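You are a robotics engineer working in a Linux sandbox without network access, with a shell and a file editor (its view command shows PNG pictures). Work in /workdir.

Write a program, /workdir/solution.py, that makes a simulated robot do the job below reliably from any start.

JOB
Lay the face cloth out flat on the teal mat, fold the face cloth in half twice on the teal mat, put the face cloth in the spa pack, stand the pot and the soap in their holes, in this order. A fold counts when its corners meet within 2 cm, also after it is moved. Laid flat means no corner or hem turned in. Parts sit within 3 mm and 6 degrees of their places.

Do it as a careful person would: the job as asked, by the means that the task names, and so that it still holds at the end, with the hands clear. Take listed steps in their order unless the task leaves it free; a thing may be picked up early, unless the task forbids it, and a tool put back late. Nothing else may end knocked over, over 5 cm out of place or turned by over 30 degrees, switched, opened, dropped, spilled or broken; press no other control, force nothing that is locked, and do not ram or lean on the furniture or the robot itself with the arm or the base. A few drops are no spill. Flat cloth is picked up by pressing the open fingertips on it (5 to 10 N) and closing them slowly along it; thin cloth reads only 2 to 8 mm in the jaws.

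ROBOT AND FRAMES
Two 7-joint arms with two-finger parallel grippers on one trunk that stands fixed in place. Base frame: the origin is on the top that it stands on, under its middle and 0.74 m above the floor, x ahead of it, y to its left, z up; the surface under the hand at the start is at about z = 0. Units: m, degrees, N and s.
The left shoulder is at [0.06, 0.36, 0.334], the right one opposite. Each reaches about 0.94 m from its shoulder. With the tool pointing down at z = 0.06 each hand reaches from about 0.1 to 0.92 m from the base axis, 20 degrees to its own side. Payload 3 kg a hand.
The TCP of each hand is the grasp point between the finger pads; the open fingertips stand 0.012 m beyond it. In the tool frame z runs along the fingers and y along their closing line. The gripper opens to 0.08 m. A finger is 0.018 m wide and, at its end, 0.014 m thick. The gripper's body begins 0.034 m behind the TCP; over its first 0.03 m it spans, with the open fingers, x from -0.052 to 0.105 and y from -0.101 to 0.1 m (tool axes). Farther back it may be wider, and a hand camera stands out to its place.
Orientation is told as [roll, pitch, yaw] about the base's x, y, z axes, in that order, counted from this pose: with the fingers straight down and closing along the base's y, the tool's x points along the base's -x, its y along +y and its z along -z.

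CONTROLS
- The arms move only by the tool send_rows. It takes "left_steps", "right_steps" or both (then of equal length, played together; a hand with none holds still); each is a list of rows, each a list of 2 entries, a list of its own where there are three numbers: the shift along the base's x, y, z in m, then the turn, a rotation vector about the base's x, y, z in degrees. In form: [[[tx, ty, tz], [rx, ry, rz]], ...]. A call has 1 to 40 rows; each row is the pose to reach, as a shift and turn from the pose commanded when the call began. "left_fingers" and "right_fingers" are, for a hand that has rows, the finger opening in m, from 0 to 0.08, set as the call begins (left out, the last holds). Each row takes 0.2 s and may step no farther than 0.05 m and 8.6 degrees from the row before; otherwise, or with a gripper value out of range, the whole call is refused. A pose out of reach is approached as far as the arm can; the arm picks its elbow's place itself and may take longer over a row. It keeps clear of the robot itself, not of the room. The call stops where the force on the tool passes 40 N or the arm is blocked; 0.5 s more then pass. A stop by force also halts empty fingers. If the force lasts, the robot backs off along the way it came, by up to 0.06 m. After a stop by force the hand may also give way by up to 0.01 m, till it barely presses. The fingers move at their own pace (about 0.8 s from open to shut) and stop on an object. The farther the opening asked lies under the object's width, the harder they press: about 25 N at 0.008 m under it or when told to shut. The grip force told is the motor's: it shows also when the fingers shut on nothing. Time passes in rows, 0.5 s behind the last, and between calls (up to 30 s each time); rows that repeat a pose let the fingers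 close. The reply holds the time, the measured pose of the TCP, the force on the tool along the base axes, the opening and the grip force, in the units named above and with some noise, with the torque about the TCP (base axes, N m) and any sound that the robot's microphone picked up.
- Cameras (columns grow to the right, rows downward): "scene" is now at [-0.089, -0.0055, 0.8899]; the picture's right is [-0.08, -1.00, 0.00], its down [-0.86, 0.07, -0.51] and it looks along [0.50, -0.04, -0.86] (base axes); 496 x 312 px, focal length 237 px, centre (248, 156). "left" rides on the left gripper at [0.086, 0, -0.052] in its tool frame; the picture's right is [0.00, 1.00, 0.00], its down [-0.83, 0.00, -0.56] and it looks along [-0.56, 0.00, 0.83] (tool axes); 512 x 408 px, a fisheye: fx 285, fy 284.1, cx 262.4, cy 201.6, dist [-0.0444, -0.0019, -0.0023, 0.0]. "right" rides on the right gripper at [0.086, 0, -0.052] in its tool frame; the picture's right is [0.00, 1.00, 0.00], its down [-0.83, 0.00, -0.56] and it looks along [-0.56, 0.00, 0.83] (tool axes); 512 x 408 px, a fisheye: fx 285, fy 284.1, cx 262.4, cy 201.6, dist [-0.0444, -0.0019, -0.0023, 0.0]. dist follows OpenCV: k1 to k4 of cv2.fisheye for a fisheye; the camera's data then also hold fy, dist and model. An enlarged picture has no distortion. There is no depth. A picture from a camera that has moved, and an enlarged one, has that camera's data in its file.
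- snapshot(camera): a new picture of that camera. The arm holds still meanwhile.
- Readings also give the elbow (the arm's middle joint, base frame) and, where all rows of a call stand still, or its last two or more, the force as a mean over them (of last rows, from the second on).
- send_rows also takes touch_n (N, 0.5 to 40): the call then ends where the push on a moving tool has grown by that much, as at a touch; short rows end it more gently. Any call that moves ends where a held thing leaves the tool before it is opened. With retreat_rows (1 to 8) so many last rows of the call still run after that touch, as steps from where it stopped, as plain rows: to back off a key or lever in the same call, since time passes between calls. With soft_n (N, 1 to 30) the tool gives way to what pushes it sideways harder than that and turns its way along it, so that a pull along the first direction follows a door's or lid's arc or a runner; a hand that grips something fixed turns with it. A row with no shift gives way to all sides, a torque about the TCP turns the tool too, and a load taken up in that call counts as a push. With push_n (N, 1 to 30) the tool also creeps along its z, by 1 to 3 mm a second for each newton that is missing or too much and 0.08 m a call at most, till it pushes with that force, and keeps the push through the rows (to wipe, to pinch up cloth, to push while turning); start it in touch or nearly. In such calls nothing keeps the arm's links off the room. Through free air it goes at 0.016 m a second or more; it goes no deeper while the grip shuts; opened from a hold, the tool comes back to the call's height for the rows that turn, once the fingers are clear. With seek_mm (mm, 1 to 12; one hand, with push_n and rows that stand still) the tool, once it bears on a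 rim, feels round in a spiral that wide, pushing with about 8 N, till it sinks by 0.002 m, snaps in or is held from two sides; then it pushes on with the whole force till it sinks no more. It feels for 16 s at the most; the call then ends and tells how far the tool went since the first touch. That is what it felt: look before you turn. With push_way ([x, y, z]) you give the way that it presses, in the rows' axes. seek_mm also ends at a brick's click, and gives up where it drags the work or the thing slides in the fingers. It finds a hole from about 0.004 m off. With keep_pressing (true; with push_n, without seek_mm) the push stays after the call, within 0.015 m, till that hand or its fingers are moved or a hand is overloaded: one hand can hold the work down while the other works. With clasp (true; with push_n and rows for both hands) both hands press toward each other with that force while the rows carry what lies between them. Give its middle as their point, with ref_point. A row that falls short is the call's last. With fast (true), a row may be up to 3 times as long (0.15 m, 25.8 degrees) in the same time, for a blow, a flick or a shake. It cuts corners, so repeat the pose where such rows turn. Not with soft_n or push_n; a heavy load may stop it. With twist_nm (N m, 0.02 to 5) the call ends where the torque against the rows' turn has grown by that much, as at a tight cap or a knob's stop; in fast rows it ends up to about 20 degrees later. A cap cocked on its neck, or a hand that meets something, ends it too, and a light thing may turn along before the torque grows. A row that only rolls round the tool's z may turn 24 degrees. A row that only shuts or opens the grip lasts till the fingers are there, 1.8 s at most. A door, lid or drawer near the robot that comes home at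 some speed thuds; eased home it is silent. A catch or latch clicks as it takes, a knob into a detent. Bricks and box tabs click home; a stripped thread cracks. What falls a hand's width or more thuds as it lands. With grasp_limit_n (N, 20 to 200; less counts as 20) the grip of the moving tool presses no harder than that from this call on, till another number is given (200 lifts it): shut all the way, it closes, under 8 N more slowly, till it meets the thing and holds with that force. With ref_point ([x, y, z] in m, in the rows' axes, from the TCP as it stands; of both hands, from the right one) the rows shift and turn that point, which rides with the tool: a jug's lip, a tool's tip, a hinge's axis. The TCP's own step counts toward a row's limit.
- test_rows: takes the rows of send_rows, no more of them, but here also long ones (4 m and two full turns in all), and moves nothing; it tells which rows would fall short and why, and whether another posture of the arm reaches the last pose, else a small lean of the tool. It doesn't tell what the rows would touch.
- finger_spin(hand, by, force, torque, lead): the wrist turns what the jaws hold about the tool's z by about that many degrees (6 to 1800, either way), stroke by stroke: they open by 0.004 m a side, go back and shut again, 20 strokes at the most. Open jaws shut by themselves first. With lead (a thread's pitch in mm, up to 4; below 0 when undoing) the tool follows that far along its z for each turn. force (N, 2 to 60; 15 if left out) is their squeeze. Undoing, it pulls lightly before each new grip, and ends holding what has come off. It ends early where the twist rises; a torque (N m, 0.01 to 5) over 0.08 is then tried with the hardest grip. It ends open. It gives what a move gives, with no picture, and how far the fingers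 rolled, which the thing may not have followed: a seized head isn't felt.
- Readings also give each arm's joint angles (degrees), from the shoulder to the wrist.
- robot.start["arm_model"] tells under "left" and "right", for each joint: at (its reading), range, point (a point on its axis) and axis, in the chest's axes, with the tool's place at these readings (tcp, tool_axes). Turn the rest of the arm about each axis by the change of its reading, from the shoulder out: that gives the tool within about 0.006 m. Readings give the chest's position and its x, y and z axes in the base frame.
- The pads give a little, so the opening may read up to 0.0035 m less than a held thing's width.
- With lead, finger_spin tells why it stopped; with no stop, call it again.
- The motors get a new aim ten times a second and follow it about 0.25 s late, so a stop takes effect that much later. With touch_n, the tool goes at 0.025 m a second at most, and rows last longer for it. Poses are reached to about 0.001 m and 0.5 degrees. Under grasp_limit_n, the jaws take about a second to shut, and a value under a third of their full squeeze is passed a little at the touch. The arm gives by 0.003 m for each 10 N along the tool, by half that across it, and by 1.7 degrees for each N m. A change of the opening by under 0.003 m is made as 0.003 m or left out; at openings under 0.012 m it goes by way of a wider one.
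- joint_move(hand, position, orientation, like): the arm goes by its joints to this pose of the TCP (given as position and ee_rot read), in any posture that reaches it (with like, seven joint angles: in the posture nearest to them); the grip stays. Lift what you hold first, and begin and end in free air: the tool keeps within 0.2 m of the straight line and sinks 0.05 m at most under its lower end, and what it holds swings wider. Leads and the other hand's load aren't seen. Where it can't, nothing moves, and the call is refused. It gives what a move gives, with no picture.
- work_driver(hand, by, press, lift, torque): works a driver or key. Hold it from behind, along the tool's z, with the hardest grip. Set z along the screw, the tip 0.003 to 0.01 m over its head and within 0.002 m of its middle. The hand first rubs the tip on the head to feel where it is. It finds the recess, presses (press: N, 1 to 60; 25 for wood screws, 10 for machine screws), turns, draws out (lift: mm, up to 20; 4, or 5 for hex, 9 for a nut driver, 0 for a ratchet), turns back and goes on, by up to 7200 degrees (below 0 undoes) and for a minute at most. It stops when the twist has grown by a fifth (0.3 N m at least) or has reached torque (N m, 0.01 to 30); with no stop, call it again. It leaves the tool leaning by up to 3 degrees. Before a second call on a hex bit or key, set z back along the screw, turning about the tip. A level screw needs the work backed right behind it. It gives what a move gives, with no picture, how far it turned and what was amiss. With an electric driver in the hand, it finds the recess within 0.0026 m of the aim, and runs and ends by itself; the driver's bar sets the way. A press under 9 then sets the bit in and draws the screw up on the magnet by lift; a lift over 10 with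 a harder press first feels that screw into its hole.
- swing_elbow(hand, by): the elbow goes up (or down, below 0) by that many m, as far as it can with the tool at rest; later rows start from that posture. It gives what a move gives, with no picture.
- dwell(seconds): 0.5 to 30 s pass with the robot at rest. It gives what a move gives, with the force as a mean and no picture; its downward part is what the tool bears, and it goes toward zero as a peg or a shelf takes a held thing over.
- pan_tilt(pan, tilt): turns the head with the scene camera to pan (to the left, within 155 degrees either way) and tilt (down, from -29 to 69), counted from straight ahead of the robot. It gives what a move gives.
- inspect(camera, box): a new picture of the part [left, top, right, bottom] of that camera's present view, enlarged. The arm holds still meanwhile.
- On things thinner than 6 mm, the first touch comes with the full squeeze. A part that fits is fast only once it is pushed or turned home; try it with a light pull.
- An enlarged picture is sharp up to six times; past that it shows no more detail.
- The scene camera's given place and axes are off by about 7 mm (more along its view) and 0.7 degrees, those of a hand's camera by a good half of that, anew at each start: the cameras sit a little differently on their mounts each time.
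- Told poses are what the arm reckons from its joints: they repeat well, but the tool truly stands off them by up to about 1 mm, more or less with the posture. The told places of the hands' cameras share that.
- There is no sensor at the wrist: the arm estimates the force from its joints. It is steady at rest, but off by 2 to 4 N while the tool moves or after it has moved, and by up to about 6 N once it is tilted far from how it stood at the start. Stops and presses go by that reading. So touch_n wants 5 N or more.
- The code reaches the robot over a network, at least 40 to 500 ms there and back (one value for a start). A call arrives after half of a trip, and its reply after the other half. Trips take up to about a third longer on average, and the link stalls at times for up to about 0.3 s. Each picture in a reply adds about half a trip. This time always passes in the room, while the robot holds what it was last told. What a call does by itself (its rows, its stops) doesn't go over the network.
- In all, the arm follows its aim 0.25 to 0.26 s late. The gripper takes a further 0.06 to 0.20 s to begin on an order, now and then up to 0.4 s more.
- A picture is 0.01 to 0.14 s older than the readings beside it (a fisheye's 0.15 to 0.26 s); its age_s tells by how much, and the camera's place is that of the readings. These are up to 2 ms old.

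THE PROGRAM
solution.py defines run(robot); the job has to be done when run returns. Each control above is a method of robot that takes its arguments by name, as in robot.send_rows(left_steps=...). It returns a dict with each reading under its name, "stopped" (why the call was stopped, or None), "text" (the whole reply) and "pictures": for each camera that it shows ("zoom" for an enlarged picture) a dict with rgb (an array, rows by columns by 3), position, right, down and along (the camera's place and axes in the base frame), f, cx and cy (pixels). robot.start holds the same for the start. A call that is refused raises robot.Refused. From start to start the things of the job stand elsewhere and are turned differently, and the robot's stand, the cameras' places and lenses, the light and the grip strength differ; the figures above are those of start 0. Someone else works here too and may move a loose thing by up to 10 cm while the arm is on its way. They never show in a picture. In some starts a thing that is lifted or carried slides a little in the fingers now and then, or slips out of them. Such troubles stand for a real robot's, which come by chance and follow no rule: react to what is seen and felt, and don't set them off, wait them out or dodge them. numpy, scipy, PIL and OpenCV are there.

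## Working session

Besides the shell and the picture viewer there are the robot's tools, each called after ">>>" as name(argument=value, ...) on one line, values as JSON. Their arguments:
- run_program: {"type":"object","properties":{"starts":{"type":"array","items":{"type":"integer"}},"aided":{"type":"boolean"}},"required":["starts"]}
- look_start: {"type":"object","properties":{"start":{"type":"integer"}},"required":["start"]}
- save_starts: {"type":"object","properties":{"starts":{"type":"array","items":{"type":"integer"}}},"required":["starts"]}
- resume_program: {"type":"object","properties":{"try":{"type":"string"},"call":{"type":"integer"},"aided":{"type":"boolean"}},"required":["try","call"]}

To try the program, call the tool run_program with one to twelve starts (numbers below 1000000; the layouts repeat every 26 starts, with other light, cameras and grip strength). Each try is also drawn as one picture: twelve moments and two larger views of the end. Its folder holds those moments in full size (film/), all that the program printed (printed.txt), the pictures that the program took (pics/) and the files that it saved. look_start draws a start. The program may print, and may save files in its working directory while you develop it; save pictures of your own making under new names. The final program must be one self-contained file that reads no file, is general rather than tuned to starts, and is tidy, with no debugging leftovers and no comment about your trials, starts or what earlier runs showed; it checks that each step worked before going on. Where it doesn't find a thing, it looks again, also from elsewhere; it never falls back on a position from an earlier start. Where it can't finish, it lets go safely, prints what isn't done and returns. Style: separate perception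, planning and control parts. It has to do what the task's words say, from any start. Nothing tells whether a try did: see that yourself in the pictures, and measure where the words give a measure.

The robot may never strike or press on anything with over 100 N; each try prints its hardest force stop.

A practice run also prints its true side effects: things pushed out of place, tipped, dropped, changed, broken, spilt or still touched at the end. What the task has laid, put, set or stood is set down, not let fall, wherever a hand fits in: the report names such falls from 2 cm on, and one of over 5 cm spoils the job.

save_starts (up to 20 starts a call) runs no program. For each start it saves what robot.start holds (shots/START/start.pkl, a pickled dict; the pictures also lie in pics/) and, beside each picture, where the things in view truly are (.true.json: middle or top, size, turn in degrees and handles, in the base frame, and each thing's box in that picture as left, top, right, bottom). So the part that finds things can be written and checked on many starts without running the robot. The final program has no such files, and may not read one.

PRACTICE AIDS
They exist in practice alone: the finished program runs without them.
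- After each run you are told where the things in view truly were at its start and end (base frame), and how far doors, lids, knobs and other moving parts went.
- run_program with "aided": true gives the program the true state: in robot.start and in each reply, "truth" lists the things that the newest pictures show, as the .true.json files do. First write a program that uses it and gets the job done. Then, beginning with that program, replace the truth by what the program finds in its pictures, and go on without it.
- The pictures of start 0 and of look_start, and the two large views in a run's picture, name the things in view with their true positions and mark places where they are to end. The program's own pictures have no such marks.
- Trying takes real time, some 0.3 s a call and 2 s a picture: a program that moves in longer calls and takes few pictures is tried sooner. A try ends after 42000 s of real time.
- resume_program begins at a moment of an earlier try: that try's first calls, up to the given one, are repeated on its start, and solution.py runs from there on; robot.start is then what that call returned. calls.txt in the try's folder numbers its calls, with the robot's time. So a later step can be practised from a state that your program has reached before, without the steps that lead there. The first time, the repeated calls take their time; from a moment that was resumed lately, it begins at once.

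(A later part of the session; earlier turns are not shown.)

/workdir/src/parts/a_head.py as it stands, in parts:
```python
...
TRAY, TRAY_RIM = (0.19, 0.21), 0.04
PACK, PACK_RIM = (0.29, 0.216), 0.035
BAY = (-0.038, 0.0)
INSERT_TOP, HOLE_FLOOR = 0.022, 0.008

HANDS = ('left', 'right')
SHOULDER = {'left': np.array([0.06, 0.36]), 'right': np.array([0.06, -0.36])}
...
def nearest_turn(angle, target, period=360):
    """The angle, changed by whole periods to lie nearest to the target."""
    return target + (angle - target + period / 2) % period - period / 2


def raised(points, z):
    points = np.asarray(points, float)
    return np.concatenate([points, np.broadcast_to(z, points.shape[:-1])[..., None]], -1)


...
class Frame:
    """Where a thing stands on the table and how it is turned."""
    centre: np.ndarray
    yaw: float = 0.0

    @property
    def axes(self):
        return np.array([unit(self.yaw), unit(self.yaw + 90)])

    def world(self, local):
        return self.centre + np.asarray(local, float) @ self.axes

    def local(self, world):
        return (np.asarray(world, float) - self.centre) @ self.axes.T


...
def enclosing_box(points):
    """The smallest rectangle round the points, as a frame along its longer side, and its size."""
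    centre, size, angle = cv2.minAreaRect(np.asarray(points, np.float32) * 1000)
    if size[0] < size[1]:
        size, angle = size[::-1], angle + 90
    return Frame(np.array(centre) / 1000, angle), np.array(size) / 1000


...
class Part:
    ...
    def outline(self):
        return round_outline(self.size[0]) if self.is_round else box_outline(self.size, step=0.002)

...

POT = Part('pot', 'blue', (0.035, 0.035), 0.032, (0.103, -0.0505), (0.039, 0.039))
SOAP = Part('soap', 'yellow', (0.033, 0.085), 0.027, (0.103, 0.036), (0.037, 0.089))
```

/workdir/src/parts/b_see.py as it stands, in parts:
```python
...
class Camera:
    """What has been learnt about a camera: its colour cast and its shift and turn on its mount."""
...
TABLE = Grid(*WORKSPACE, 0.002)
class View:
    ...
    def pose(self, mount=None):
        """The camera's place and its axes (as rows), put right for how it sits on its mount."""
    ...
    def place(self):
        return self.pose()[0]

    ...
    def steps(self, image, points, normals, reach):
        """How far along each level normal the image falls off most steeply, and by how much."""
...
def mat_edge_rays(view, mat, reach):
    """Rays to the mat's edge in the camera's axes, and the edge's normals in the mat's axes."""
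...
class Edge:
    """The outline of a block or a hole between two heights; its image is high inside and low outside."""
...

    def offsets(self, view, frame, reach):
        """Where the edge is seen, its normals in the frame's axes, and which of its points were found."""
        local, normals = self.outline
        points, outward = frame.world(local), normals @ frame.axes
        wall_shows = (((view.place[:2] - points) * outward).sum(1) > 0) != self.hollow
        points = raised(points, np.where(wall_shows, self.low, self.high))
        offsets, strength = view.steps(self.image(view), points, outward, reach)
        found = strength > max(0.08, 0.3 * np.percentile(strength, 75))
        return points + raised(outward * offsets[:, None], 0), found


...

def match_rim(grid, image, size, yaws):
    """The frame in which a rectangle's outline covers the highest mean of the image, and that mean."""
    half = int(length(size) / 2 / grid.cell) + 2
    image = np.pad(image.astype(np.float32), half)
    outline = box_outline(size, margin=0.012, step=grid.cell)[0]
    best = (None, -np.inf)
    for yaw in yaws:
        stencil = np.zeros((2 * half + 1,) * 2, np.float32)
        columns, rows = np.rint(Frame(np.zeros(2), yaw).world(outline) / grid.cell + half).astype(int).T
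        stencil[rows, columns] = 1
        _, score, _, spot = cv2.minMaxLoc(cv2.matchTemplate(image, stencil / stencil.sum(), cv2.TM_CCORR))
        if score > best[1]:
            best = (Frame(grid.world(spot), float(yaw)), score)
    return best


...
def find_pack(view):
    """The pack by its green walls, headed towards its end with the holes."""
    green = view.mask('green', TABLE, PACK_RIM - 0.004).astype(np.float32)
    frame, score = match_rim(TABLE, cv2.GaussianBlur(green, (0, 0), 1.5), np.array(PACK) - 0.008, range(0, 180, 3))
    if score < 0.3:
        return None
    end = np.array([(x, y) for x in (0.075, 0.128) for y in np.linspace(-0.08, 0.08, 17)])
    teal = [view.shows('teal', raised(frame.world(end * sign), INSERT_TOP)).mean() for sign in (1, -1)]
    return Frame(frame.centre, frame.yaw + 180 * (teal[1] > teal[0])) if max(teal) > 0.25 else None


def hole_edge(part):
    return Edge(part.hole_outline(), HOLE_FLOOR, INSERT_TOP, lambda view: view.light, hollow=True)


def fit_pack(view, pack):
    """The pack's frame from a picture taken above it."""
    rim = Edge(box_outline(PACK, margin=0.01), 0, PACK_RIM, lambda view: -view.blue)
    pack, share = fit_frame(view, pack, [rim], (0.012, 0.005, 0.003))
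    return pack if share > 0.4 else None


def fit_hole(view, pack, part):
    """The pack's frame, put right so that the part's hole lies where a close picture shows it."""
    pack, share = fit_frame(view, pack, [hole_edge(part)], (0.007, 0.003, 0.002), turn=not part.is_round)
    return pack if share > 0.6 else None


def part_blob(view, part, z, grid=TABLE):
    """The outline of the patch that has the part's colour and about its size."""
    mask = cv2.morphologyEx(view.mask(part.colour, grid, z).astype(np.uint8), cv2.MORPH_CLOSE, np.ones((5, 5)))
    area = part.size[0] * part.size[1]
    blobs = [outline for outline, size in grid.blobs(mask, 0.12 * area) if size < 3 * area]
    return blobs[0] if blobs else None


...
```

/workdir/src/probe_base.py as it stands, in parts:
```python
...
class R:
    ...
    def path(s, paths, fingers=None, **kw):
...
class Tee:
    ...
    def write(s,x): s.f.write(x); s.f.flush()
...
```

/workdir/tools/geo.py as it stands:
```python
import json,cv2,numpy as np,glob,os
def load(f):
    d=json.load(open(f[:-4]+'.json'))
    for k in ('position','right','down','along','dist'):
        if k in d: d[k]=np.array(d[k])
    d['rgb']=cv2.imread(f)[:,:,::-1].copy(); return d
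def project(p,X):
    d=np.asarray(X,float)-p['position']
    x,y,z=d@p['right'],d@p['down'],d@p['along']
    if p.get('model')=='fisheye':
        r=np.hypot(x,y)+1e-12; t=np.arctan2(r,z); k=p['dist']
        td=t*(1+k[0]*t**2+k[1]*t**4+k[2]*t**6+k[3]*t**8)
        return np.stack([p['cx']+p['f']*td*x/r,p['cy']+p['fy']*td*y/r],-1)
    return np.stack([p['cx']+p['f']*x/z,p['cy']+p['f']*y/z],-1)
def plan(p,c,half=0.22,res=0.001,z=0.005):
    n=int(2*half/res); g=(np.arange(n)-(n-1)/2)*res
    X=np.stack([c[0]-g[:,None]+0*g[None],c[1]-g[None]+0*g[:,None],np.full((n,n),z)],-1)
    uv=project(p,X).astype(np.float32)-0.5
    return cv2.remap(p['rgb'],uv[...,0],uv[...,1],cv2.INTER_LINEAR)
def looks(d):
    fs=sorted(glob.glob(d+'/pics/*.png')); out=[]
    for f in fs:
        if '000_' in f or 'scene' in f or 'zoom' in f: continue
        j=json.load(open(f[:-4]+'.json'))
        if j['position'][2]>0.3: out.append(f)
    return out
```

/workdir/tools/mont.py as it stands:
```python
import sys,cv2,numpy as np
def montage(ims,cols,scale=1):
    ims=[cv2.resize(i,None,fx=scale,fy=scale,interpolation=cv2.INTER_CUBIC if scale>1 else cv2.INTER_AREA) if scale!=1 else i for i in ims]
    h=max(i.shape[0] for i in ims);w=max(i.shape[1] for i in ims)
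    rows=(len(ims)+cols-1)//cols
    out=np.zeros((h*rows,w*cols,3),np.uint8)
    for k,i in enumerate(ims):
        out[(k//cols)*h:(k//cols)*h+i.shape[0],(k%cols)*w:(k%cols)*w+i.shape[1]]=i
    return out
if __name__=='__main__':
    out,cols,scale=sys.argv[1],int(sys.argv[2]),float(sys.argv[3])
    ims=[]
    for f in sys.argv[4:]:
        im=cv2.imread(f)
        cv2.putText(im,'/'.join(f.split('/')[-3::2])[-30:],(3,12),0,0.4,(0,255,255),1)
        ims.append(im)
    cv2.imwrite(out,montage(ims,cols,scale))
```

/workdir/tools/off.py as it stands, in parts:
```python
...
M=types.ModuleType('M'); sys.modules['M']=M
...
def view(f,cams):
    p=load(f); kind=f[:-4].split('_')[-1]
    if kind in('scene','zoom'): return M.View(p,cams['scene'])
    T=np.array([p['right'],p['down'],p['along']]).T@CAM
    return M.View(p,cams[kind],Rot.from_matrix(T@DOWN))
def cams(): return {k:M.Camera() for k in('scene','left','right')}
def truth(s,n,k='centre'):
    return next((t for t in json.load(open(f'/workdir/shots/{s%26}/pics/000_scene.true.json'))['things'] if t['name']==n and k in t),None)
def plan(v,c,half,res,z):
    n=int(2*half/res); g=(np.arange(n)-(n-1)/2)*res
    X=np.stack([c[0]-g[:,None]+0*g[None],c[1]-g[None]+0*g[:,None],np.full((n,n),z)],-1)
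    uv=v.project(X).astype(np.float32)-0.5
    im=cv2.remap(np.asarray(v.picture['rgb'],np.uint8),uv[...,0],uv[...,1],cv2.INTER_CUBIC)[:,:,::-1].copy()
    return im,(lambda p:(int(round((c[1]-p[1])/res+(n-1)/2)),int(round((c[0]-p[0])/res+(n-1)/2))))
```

View /workdir/view/m.png

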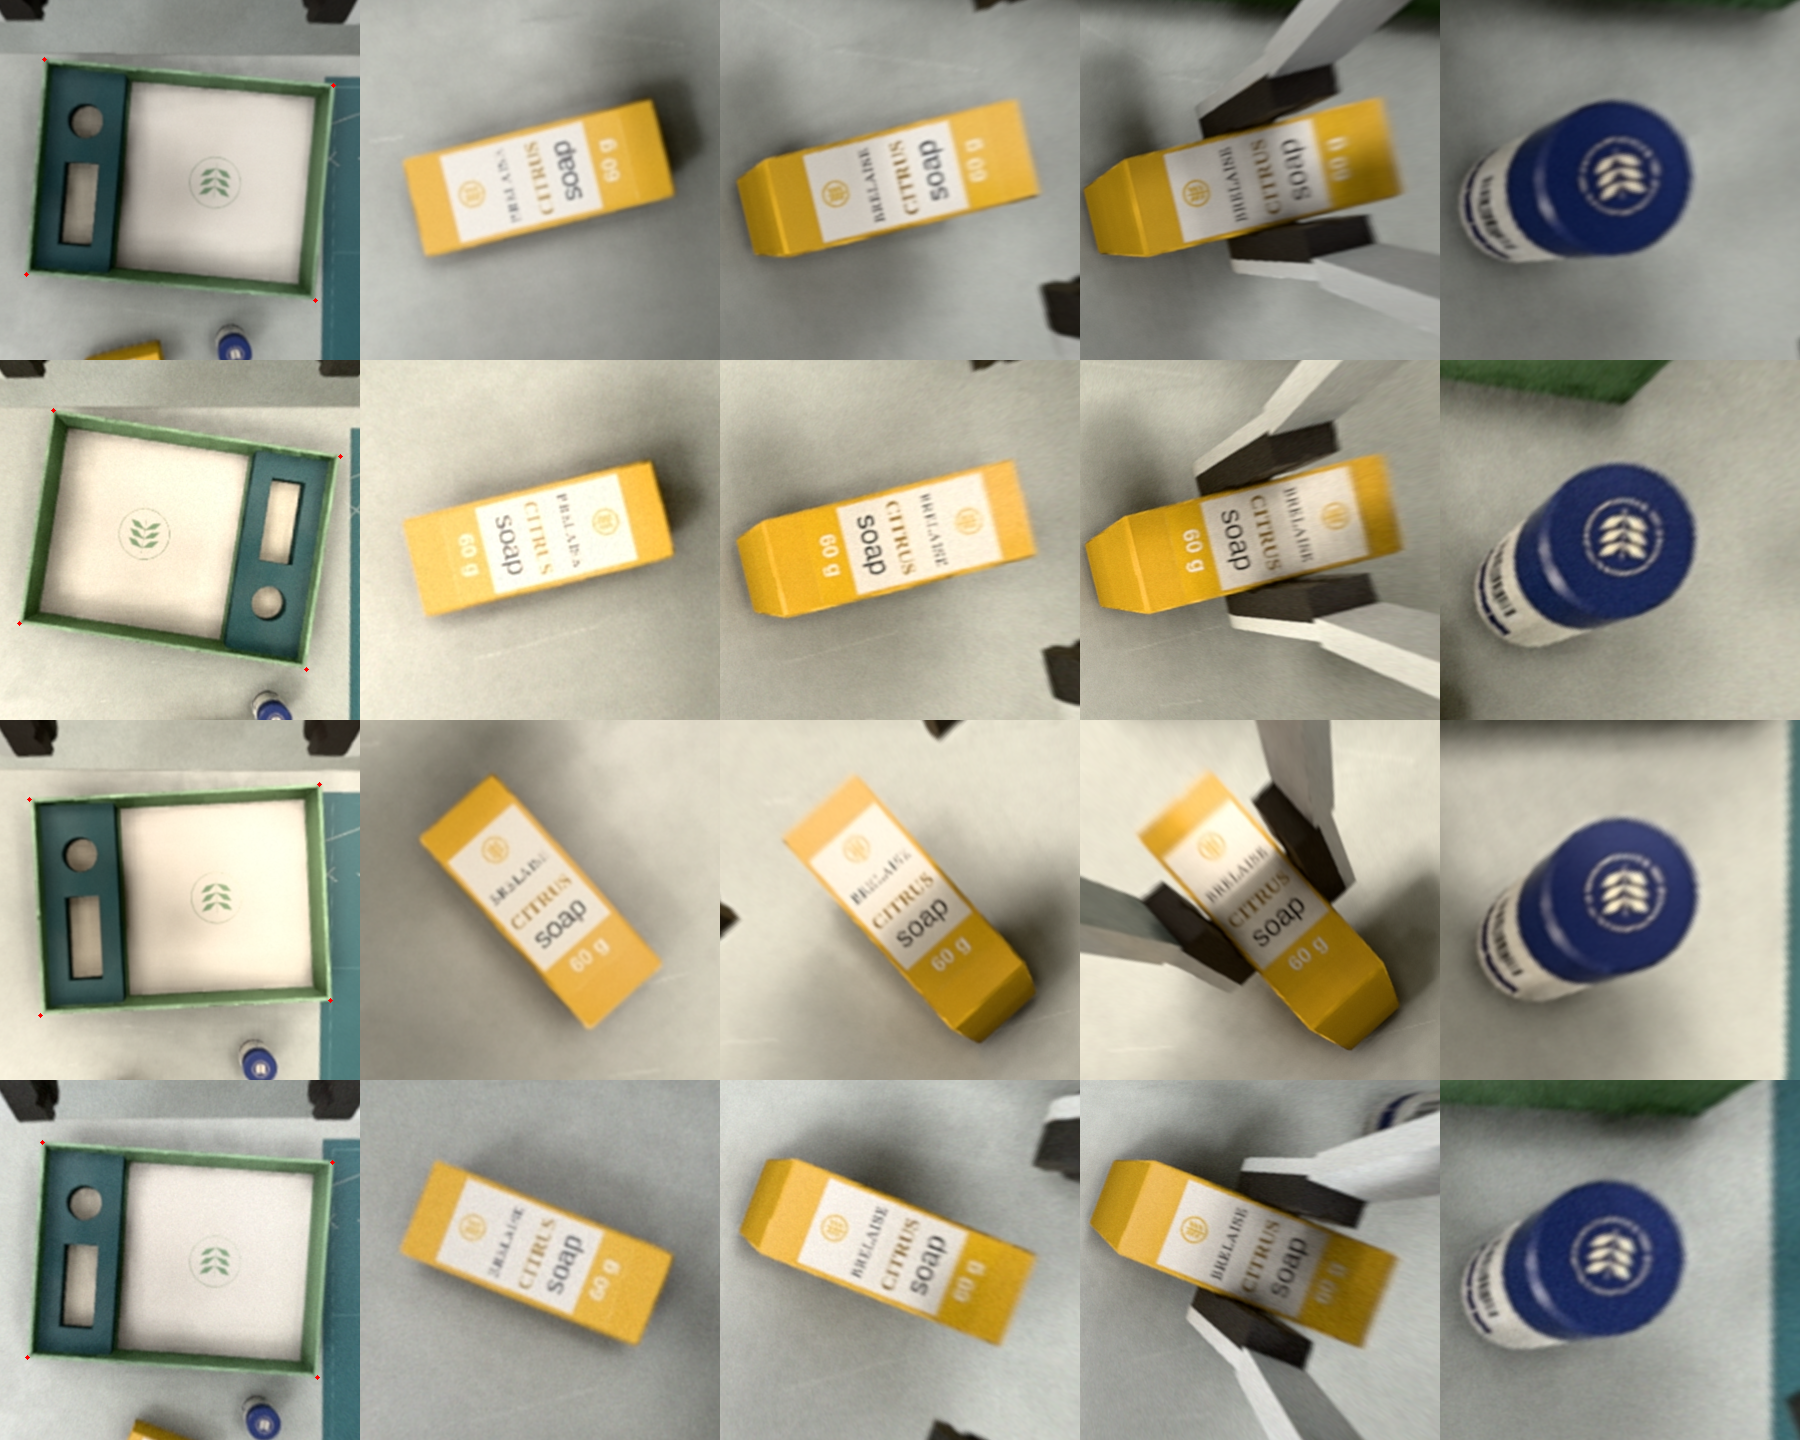

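```bash
cd /workdir/src/parts; python3 - <<'E'
s=open('a_head.py').read()
s=s.replace("PACK, PACK_RIM = (0.29, 0.216), 0.035","PACK, PACK_RIM = (0.286, 0.212), 0.035")
s=s.replace('''    """Where a thing stands on the table and how it is turned."""
    centre: np.ndarray
    yaw: float = 0.0
''','''    """Where a thing stands, how it is turned, and the height of its foot."""
    centre: np.ndarray
    yaw: float = 0.0
    z: float = 0.0
''')
open('a_head.py','w').write(s)
s=open('b_see.py').read()
a=s.index("    def offsets(self, view, frame, reach):"); b=s.index("def match_rim")
s=s[:a]+'''    def trace(self, view, frame, reach):
        """The outline's points that the view shows: where they belong, their normals, and the rays' ends."""
        local, normals = self.outline
        points, outward = frame.world(local), normals @ frame.axes
        wall_shows = (((view.place[:2] - points) * outward).sum(1) > 0) != self.hollow
        points = raised(points, frame.z + np.where(wall_shows, self.low, self.high))
        offsets, strength = view.steps(self.image(view), points, outward, reach)
        found = strength > max(0.08, 0.3 * np.percentile(strength, 75))
        ends = points[found] + raised(outward * offsets[:, None], 0)[found]
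        towards = view.place - ends
        return local[found], normals[found], ends[:, :2], towards[:, :2] / towards[:, 2:]


def fit_frame(views, frame, edge, reaches, turn=True, lift=False):
    """Move the frame till the edge matches the pictures; gives it and the share of the edge that fits."""
    for reach in reaches:
        local, normals, ends, slopes = map(np.concatenate, zip(*[edge.trace(view, frame, reach) for view in views]))
        if len(local) < 12:
            return frame, 0.0

        def moved(change):
            return Frame(frame.centre + change[:2], frame.yaw + turn * change[2] * 1000, frame.z + lift * change[3])

        def misfit(change):
            seen = moved(change).local(ends + slopes * lift * change[3])
            return np.append(((seen - local) * normals).sum(1) - change[4], change[2:] * (0.01, 0.05, 1 + 3 * lift))

        fit = least_squares(misfit, np.zeros(5), loss='cauchy', f_scale=reach / 5, x_scale=0.001)
        frame = moved(fit.x)
    return frame, float(np.sum(np.abs(fit.fun[:-3]) < 0.0012) / (len(views) * len(edge.outline[0])))


'''+s[b:]
s=s.replace("np.array(PACK) - 0.008, range","np.array(PACK) - 0.005, range")
s=s.replace("fit_frame(view, pack, [rim], (0.012","fit_frame([view], pack, rim, (0.012")
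s=s.replace("fit_frame(view, pack, [hole_edge(part)], (0.007","fit_frame([view], pack, hole_edge(part), (0.007")
a=s.index("def part_blob")
s=s[:a]+'''def spot_part(view, part, z):
    """The part's rough frame, from the patches of its colour taken to lie at that height."""
    mask = view.mask(part.colour, TABLE, z)
    spread = cv2.dilate(mask.astype(np.uint8), np.ones((int(0.7 * max(part.size) / TABLE.cell),) * 2, np.uint8))
    count, labels = cv2.connectedComponents(spread)
    patches = sorted((TABLE.xy[mask & (labels == label)] for label in range(1, count)), key=len, reverse=True)
    for patch in patches:
        frame, size = enclosing_box(patch)
        if len(patch) * TABLE.cell ** 2 > 0.15 * np.prod(part.size) and size[0] < max(part.size) + 0.05:
            return Frame(frame.centre, frame.yaw - 90, z - part.height)
    return None


def fit_part(views, part, frame, lift=False):
    """The frame of the upright part, and the share of its outline that fits."""
    if part.is_round:
        edge = Edge(part.outline(), part.height - LID, part.height, lambda view: view.blue - 0.5 * view.light)
    else:
        edge = Edge(part.outline(), 0, part.height, lambda view: -view.blue)
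    return fit_frame(views, frame, edge, (0.009, 0.005, 0.003, 0.002), not part.is_round, lift)

'''
open('b_see.py','w').write(s)
s=open('a_head.py').read()
s=s.replace("INSERT_TOP, HOLE_FLOOR = 0.022, 0.008\n","INSERT_TOP, HOLE_FLOOR = 0.022, 0.008\nLID = 0.009\n")
open('a_head.py','w').write(s)
E
cd /workdir; cat > /tmp/t3.py <<'E'
import sys; sys.path.insert(0,'/workdir/tools')
from off import *
import time,pickle,re
np.set_printoptions(precision=1,suppress=True,linewidth=200)
cal=pickle.load(open('/tmp/cal19.pkl','rb'))
for s in [0,1,2,3,4,5,6,7,8,9,10,12]:
    d=f'/workdir/runs/019_start{s}/pics/'; C={k:M.Camera(*v) for k,v in cal[s].items()}
    sc=view(d+'000_scene.png',C); L=sorted(glob.glob(d+'*_left.png'))[1:]
    P=truth(s,'spa pack'); T=M.Frame(np.array(P['centre'][:2]),P['yaw']); e=lambda f:f and '%s %.1f'%(T.local(f.centre)*1000,M.nearest_turn(f.yaw-P['yaw'],0))
    v=view(L[3],C); g=M.find_pack(v); h=g and M.fit_pack(v,g)
    print(s,'pack',e(M.find_pack(sc)),e(h),end='')
    for part,ff in((M.POT,L[4]),(M.SOAP,L[5])):
        k=M.fit_hole(view(ff,C),h,part); print('  hole',k and '%s %s'%(h.local(k.world(part.hole))*1000,T.local(k.world(part.hole))*1000),end='')
    print()
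    for part,n,fs in((M.POT,'night cream pot',L[6:11]),(M.SOAP,'boxed soap',L[13:18])):
        t=truth(s,n); b=M.spot_part(sc,part,part.height*0.7); print('   ',part.name,'scene',b is not None and (b.centre-t['centre'][:2])*1000,end=' ')
        V=[view(ff,C) for ff in fs]; f=M.spot_part(V[0],part,part.height)
        def sh(f,q): print('|',(f.centre-t['centre'][:2])*1000,'z%.1f'%(f.z*1000),'' if part.is_round else round(M.nearest_turn(f.yaw-t['yaw'],0,180),1),round(q,2),end='')
        f,q=M.fit_part(V[:1],part,f); sh(f,q)
        f1,q=M.fit_part(V[1:2],part,f); sh(f1,q)
        f2,q=M.fit_part(V[1:3],part,f,True); sh(f2,q)
        f3,q=M.fit_part(V[3:4],part,f1,True); sh(f3,q)
        print()
E
python3 /tmp/t3.py
```

```text
0 pack None [-2.9 -1.2] -0.9  hole [107.6 -48.9] [103.9 -51.8]  hole [105.4  39.3] [103.1  36.4]
    pot scene [20.  8.] | [ 0.2 -0.3] z0.0  1.0| [0.8 0.6] z0.0  1.0| [0.8 0.5] z-1.3  1.0| [-0.1  0.7] z0.3  0.93
    soap scene [11.3  5.1] | [ 0.  -0.1] z0.0 -0.0 0.65| [ 0.8 -0.1] z0.0 0.0 1.0| [ 0.7 -0.2] z1.4 0.1 0.94| [ 1. -1.] z-0.6 -0.1 0.93
1 pack [-3. 13.] 0.0 [0.8 1.3] 0.3  hole [102.3 -51.9] [103.4 -50.1]  hole [102.9  34.7] [103.6  36.5]
    pot scene [-6.3  1.5] | [-2.3  0.6] z0.0  1.0| [0.3 0.4] z0.0  1.0| [0.2 0.3] z-0.3  1.0| [0.4 0.6] z0.1  0.98
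    soap scene [-5.2 -0.6] | [-1.6  0.2] z0.0 0.1 0.94| [-1.6  0.1] z0.0 -0.9 0.96| [-1.7  0.2] z0.9 -0.5 0.97| [-1.7  0.2] z0.8 -0.6 0.86
2 pack [ -7.  -12.1] 0.0 [0.4 0. ] 0.7  hole [103.7 -53.9] [104.7 -52.6]  hole [103.7  32.9] [103.6  34.2]
    pot scene [-3.1 12.3] | [-1.6 -0.5] z0.0  1.0| [-0.4  0.7] z0.0  1.0| [-0.6  0.6] z-3.0  0.98| [-1.   0.8] z-0.2  0.98
    soap scene [-6.6  5.9] | [-3.  0.] z0.0 -0.8 0.74| [-1.5 -0.1] z0.0 -0.3 1.0| [-1.7 -0. ] z-3.2 0.1 0.9| [-1.6 -1.6] z-0.1 0.7 0.86
3 pack [-2.3 24.9] 0.0 [-2.4  2.4] 0.4  hole [105.5 -53.9] [103.5 -50.8]  hole [105.6  33.5] [103.   36.6]
    pot scene [-10.5   3.5] | [-0.7  0.1] z0.0  1.0| [-0.3  0.4] z0.0  1.0| [-0.2  0.4] z-0.8  1.0| [-0.1  1.3] z0.3  0.95
    soap scene [-14.   0.] | [-1.   0.3] z0.0 0.6 0.9| [-1.1  0.4] z0.0 0.1 1.0| [-1.   0.5] z0.2 0.2 0.94| [-0.3  0. ] z0.1 -0.1 0.87
4 pack [-5.3 15.9] -2.0 [0.6 1. ] -0.1  hole [103.1 -51.7] [103.6 -50.9]  hole [103.9  35.5] [104.6  36.3]
    pot scene [0. 8.] | [-0.2  1.6] z0.0  1.0| [1.6 2.4] z0.0  1.0| [1.7 2.4] z-1.5  1.0| [0.1 3.2] z0.1  0.85
    soap scene [-6.  3.] | [-2.5  0.4] z0.0 -0.2 0.74| [-1.9  1.3] z0.0 -0.5 0.95| [-1.9  1.5] z-1.0 -0.0 0.94| [-5.3  2.4] z3.8 0.3 0.81
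5 pack [  8.2 -20. ] 0.0 [-0.7  1.1] 0.1  hole [103.4 -52.4] [102.7 -51.2]  hole [103.6  34.4] [102.8  35.6]
    pot scene [-8.5  1.5] | [0.6 0.7] z0.0  1.0| [0.8 0.5] z0.0  1.0| [0.6 0.4] z-0.8  1.0| [0.7 1.4] z0.7  0.95
    soap scene [-17.2  -2.2] | [0.  0.1] z0.0 -0.5 1.0| [ 0.7 -0.1] z0.0 -0.3 1.0| [0.6 0. ] z0.3 -0.2 0.94| [ 2.  -0.9] z-0.3 -0.2 0.93
6 pack [13.2 11.5] 1.0 [-2.3 -1.9] 0.1  hole [105.9 -50.1] [103.6 -51.9]  hole [105.5  37.8] [103.2  36. ]
    pot scene [ 0. 22.] | [-0.4  0.2] z0.0  1.0| [0.2 0.3] z0.0  1.0| [0.2 0.3] z-0.9  1.0| [0.8 1.5] z0.5  0.87
    soap scene [-2.7 18.2] | [-0.7  0.3] z0.0 -0.3 0.99| [-0.1  0.2] z0.0 -0.3 1.0| [0.1 0.4] z1.1 -0.1 0.94| [ 0.3 -0.2] z0.5 0.1 0.87
7 pack [-12.9   4.2] -1.0 [-2.8  1.1] -0.1  hole [104.8 -52.7] [101.9 -51.8]  hole [105.   34.3] [102.3  35.2]
    pot scene [7.2 2.6] | [-1.  -0.7] z0.0  1.0| [-0.7  0.1] z0.0  1.0| [-0.4  0.2] z-0.4  1.0| [-0.9  1.2] z0.8  0.85
    soap scene [-0.8 -0.4] | [-1.4 -1.7] z0.0 1.5 0.7| [-0.6  0. ] z0.0 -0.7 1.0| [-0.5 -0.2] z-0.1 -0.2 1.0| [-0.4 -0.1] z0.3 0.1 0.88
8 pack [-9.3  8.7] -1.0 [0.1 0.8] -0.1  hole [103.3 -50.7] [103.3 -50.2]  hole [104.3  35.9] [104.5  36.4]
    pot scene [ 6. -2.] | [-2.1  0.3] z0.0  1.0| [1.5 1.7] z0.0  1.0| [1.6 1.6] z-2.5  1.0| [1.  1.2] z-4.0  1.0
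    soap scene [-6.4 -7.9] | [-3.4  0.8] z0.0 0.4 0.67| [0.3 3.1] z0.0 0.3 1.0| [0.5 3.6] z0.6 0.8 0.89| [1.  1.7] z-1.4 0.8 0.81
9 pack None [-4.4  1.7] -0.1  hole [106.3 -54. ] [101.8 -52.5]  hole [106.7  33. ] [102.3  34.6]
    pot scene [3.9 6.9] | [-0.1 -1.5] z0.0  1.0| [ 0.3 -0.6] z0.0  1.0| [ 0.4 -0.5] z-0.5  0.95| [-0.4 -0.2] z-0.6  0.93
    soap scene [-18.5 -11.5] | [-1.2 -0.9] z0.0 -0.5 0.77| [-0.4 -0.3] z0.0 -0.4 1.0| [-0.1 -0.5] z-0.2 -0.4 0.82| [-0.  -0.1] z-0.4 -0.2 0.78
10 pack [-10.8  -2.8] 1.0 [-3.  -3.2] 0.1  hole [106.  -49.7] [103.1 -52.7]  hole [107.1  41.3] [104.   38.3]
    pot scene [14. -2.] | [-2.2 -0.2] z0.0  1.0| [1.  1.5] z0.0  1.0| [1.  1.5] z-2.2  0.99| [0.5 2.3] z-0.4  0.97
    soap scene [ -5.7 -31.4] | [-1.7  0.1] z0.0 -1.0 0.74| [2.1 0.8] z0.0 -0.7 1.0| [2.2 0.8] z-1.0 -0.8 0.96| [ 1.3 -0.4] z-1.5 -0.7 0.94
12 pack [-12.5  36. ] -1.0 [-2.   1.1] -0.2  hole [106.2 -53.1] [104.1 -52.2]  hole [105.6  34.3] [103.7  35.1]
    pot scene [ -93. -551.] | [-0.4  0.1] z0.0  1.0| [-0.3  0.7] z0.0  1.0| [-0.2  0.7] z-1.0  1.0| [-0.9  1. ] z0.1  0.93
    soap scene [-22.6  -9.5] | [-0.4  0.6] z0.0 -0.3 0.93| [0.2 0.7] z0.0 -0.7 1.0| [0.2 0.8] z-0.7 -0.4 0.94| [0.2 1. ] z0.2 -0.1 0.87
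```

```bash
cd /workdir; sed -i 's/(0.103, -0.0505)/(0.1033, -0.0516)/; s/(0.103, 0.036)/(0.1033, 0.036)/' src/parts/a_head.py
cat > tools/oldset.py <<'E'
"""Collects the looks of runs 012-018 with their truth, cameras calibrated on the true mat."""
import sys; sys.path.insert(0,'/workdir/tools')
from off import *
import re,pickle
from scipy.optimize import least_squares
def cal(V,mat):
    cam=V[0].camera
    for reach in(0.012,0.005,0.003):
        E=[M.mat_edge_rays(v,mat,reach) for v in V]
        def f(m):
            o=[]
            for v,(r,n) in zip(V,E):
                p,a=v.pose(m); r=r@a; h=p[:2]-r[:,:2]*p[2]/r[:,2:]; o.append(((mat.local(h)*n).sum(1)-0.195)/0.0006)
            return np.concatenate(o+[m/([0.004]*3+[0.007]*3)])
        cam.mount=least_squares(f,cam.mount,loss='soft_l1',x_scale=0.005).x
out=[]
for d in sorted(glob.glob('/workdir/runs/01[2-8]_start*')):
    if not os.path.exists(d+'/log.txt'): continue
    s=int(d.split('start')[-1]); log=open(d+'/log.txt').read()
    fs=sorted(glob.glob(d+'/pics/*.png')); pairs=[]
    for a,b in zip(fs,fs[1:]):
        if a.endswith('left.png') and b.endswith('right.png') and '000_' not in a and int(b.split('/')[-1][:3])-int(a.split('/')[-1][:3])==1 and json.load(open(a[:-4]+'.json'))['position'][2]>0.3 and json.load(open(b[:-4]+'.json'))['position'][2]>0.3: pairs.append((a,b))
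    T=re.findall(r'^(lay\d|fold1|fold2|\w+) t [\d.]+ cloth (\[\[.*\]\]) ([\d.]+) ([\d.]+)',log,re.M); T=[t for t in T if t[0] not in('pulled','two','stretched','held','hang')]
    if not pairs: continue
    C=cams(); mat=M.Frame(np.array(truth(s,'teal mat','top')['top'][:2]),0)
    for i,h in enumerate(('left','right')): cal([view(p[i],C) for p in pairs[:3]],mat)
    if len(T)!=len(pairs): print(d,len(T),len(pairs),[t[0] for t in T])
    for p,t in zip(pairs,T):
        if t[0][:3] in('lay','fol'): out.append(dict(run=d,files=p,tag=t[0],corners=np.array(eval(t[1])),open=float(t[2]),top=float(t[3]),cams={k:(c.cast,c.mount) for k,c in C.items()},mat=mat.centre))
pickle.dump(out,open('/tmp/old.pkl','wb')); print(len(out))
E
python3 tools/oldset.py
cat > /tmp/t4.py <<'E'
import sys; sys.path.insert(0,'/workdir/tools')
from off import *
import pickle
D=[d for d in pickle.load(open('/tmp/old.pkl','rb')) if d['tag'].startswith('lay') and (d['open']<0.99 or d['top']>0.012)]
print(len(D)); ims=[]
for d in D[::max(1,len(D)//40)][:40]:
    C={k:M.Camera(*v) for k,v in d['cams'].items()}
    im,px=plan(view(d['files'][0],C),d['mat'],0.22,0.002,0.005)
    for c in d['corners']: cv2.circle(im,px(c),2,(0,255,255),-1)
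    cv2.putText(im,'%s %.2f %.3f'%(d['tag'],d['open'],d['top']),(2,12),0,0.45,(0,0,0),1); ims.append(im)
cv2.imwrite('/workdir/view/m.png',montage(ims,8))
E
python3 /tmp/t4.py
```

```text
/workdir/runs/012_start0 3 2 ['lay1', 'lay2', 'fold1']
/workdir/runs/012_start12 4 3 ['lay1', 'lay2', 'lay3', 'fold1']
/workdir/runs/013_start5 5 4 ['lay1', 'lay2', 'lay3', 'fold1', 'fold2']
/workdir/runs/013_start80 5 4 ['lay1', 'lay2', 'lay3', 'fold1', 'fold2']
/workdir/runs/013_start83 5 4 ['lay1', 'lay2', 'lay3', 'fold1', 'fold2']
/workdir/runs/015_start11 5 3 ['lay1', 'lay2', 'fold1', 'fold2', 'pack']
/workdir/runs/015_start12 5 4 ['lay1', 'lay2', 'fold1', 'fold2', 'pack']
/workdir/runs/015_start2 6 5 ['lay1', 'lay2', 'lay3', 'fold1', 'fold2', 'pack']
/workdir/runs/015_start28 5 4 ['lay1', 'lay2', 'fold1', 'fold2', 'pack']
/workdir/runs/015_start31 5 4 ['lay1', 'lay2', 'fold1', 'fold2', 'pack']
/workdir/runs/015_start37 5 4 ['lay1', 'lay2', 'fold1', 'fold2', 'pack']
/workdir/runs/015_start38 5 4 ['lay1', 'lay2', 'fold1', 'fold2', 'pack']
/workdir/runs/015_start5 5 4 ['lay1', 'lay2', 'fold1', 'fold2', 'pack']
/workdir/runs/015_start54 7 6 ['lay1', 'lay2', 'lay3', 'lay4', 'fold1', 'fold2', 'pack']
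/workdir/runs/015_start57 5 4 ['lay1', 'lay2', 'fold1', 'fold2', 'pack']
/workdir/runs/015_start80 5 4 ['lay1', 'lay2', 'fold1', 'fold2', 'pack']
/workdir/runs/018_start11 3 2 ['lay1', 'lay2', 'fold1']
/workdir/runs/018_start12 3 2 ['lay1', 'lay2', 'fold1']
/workdir/runs/018_start38 3 2 ['lay1', 'lay2', 'fold1']
237
116
```

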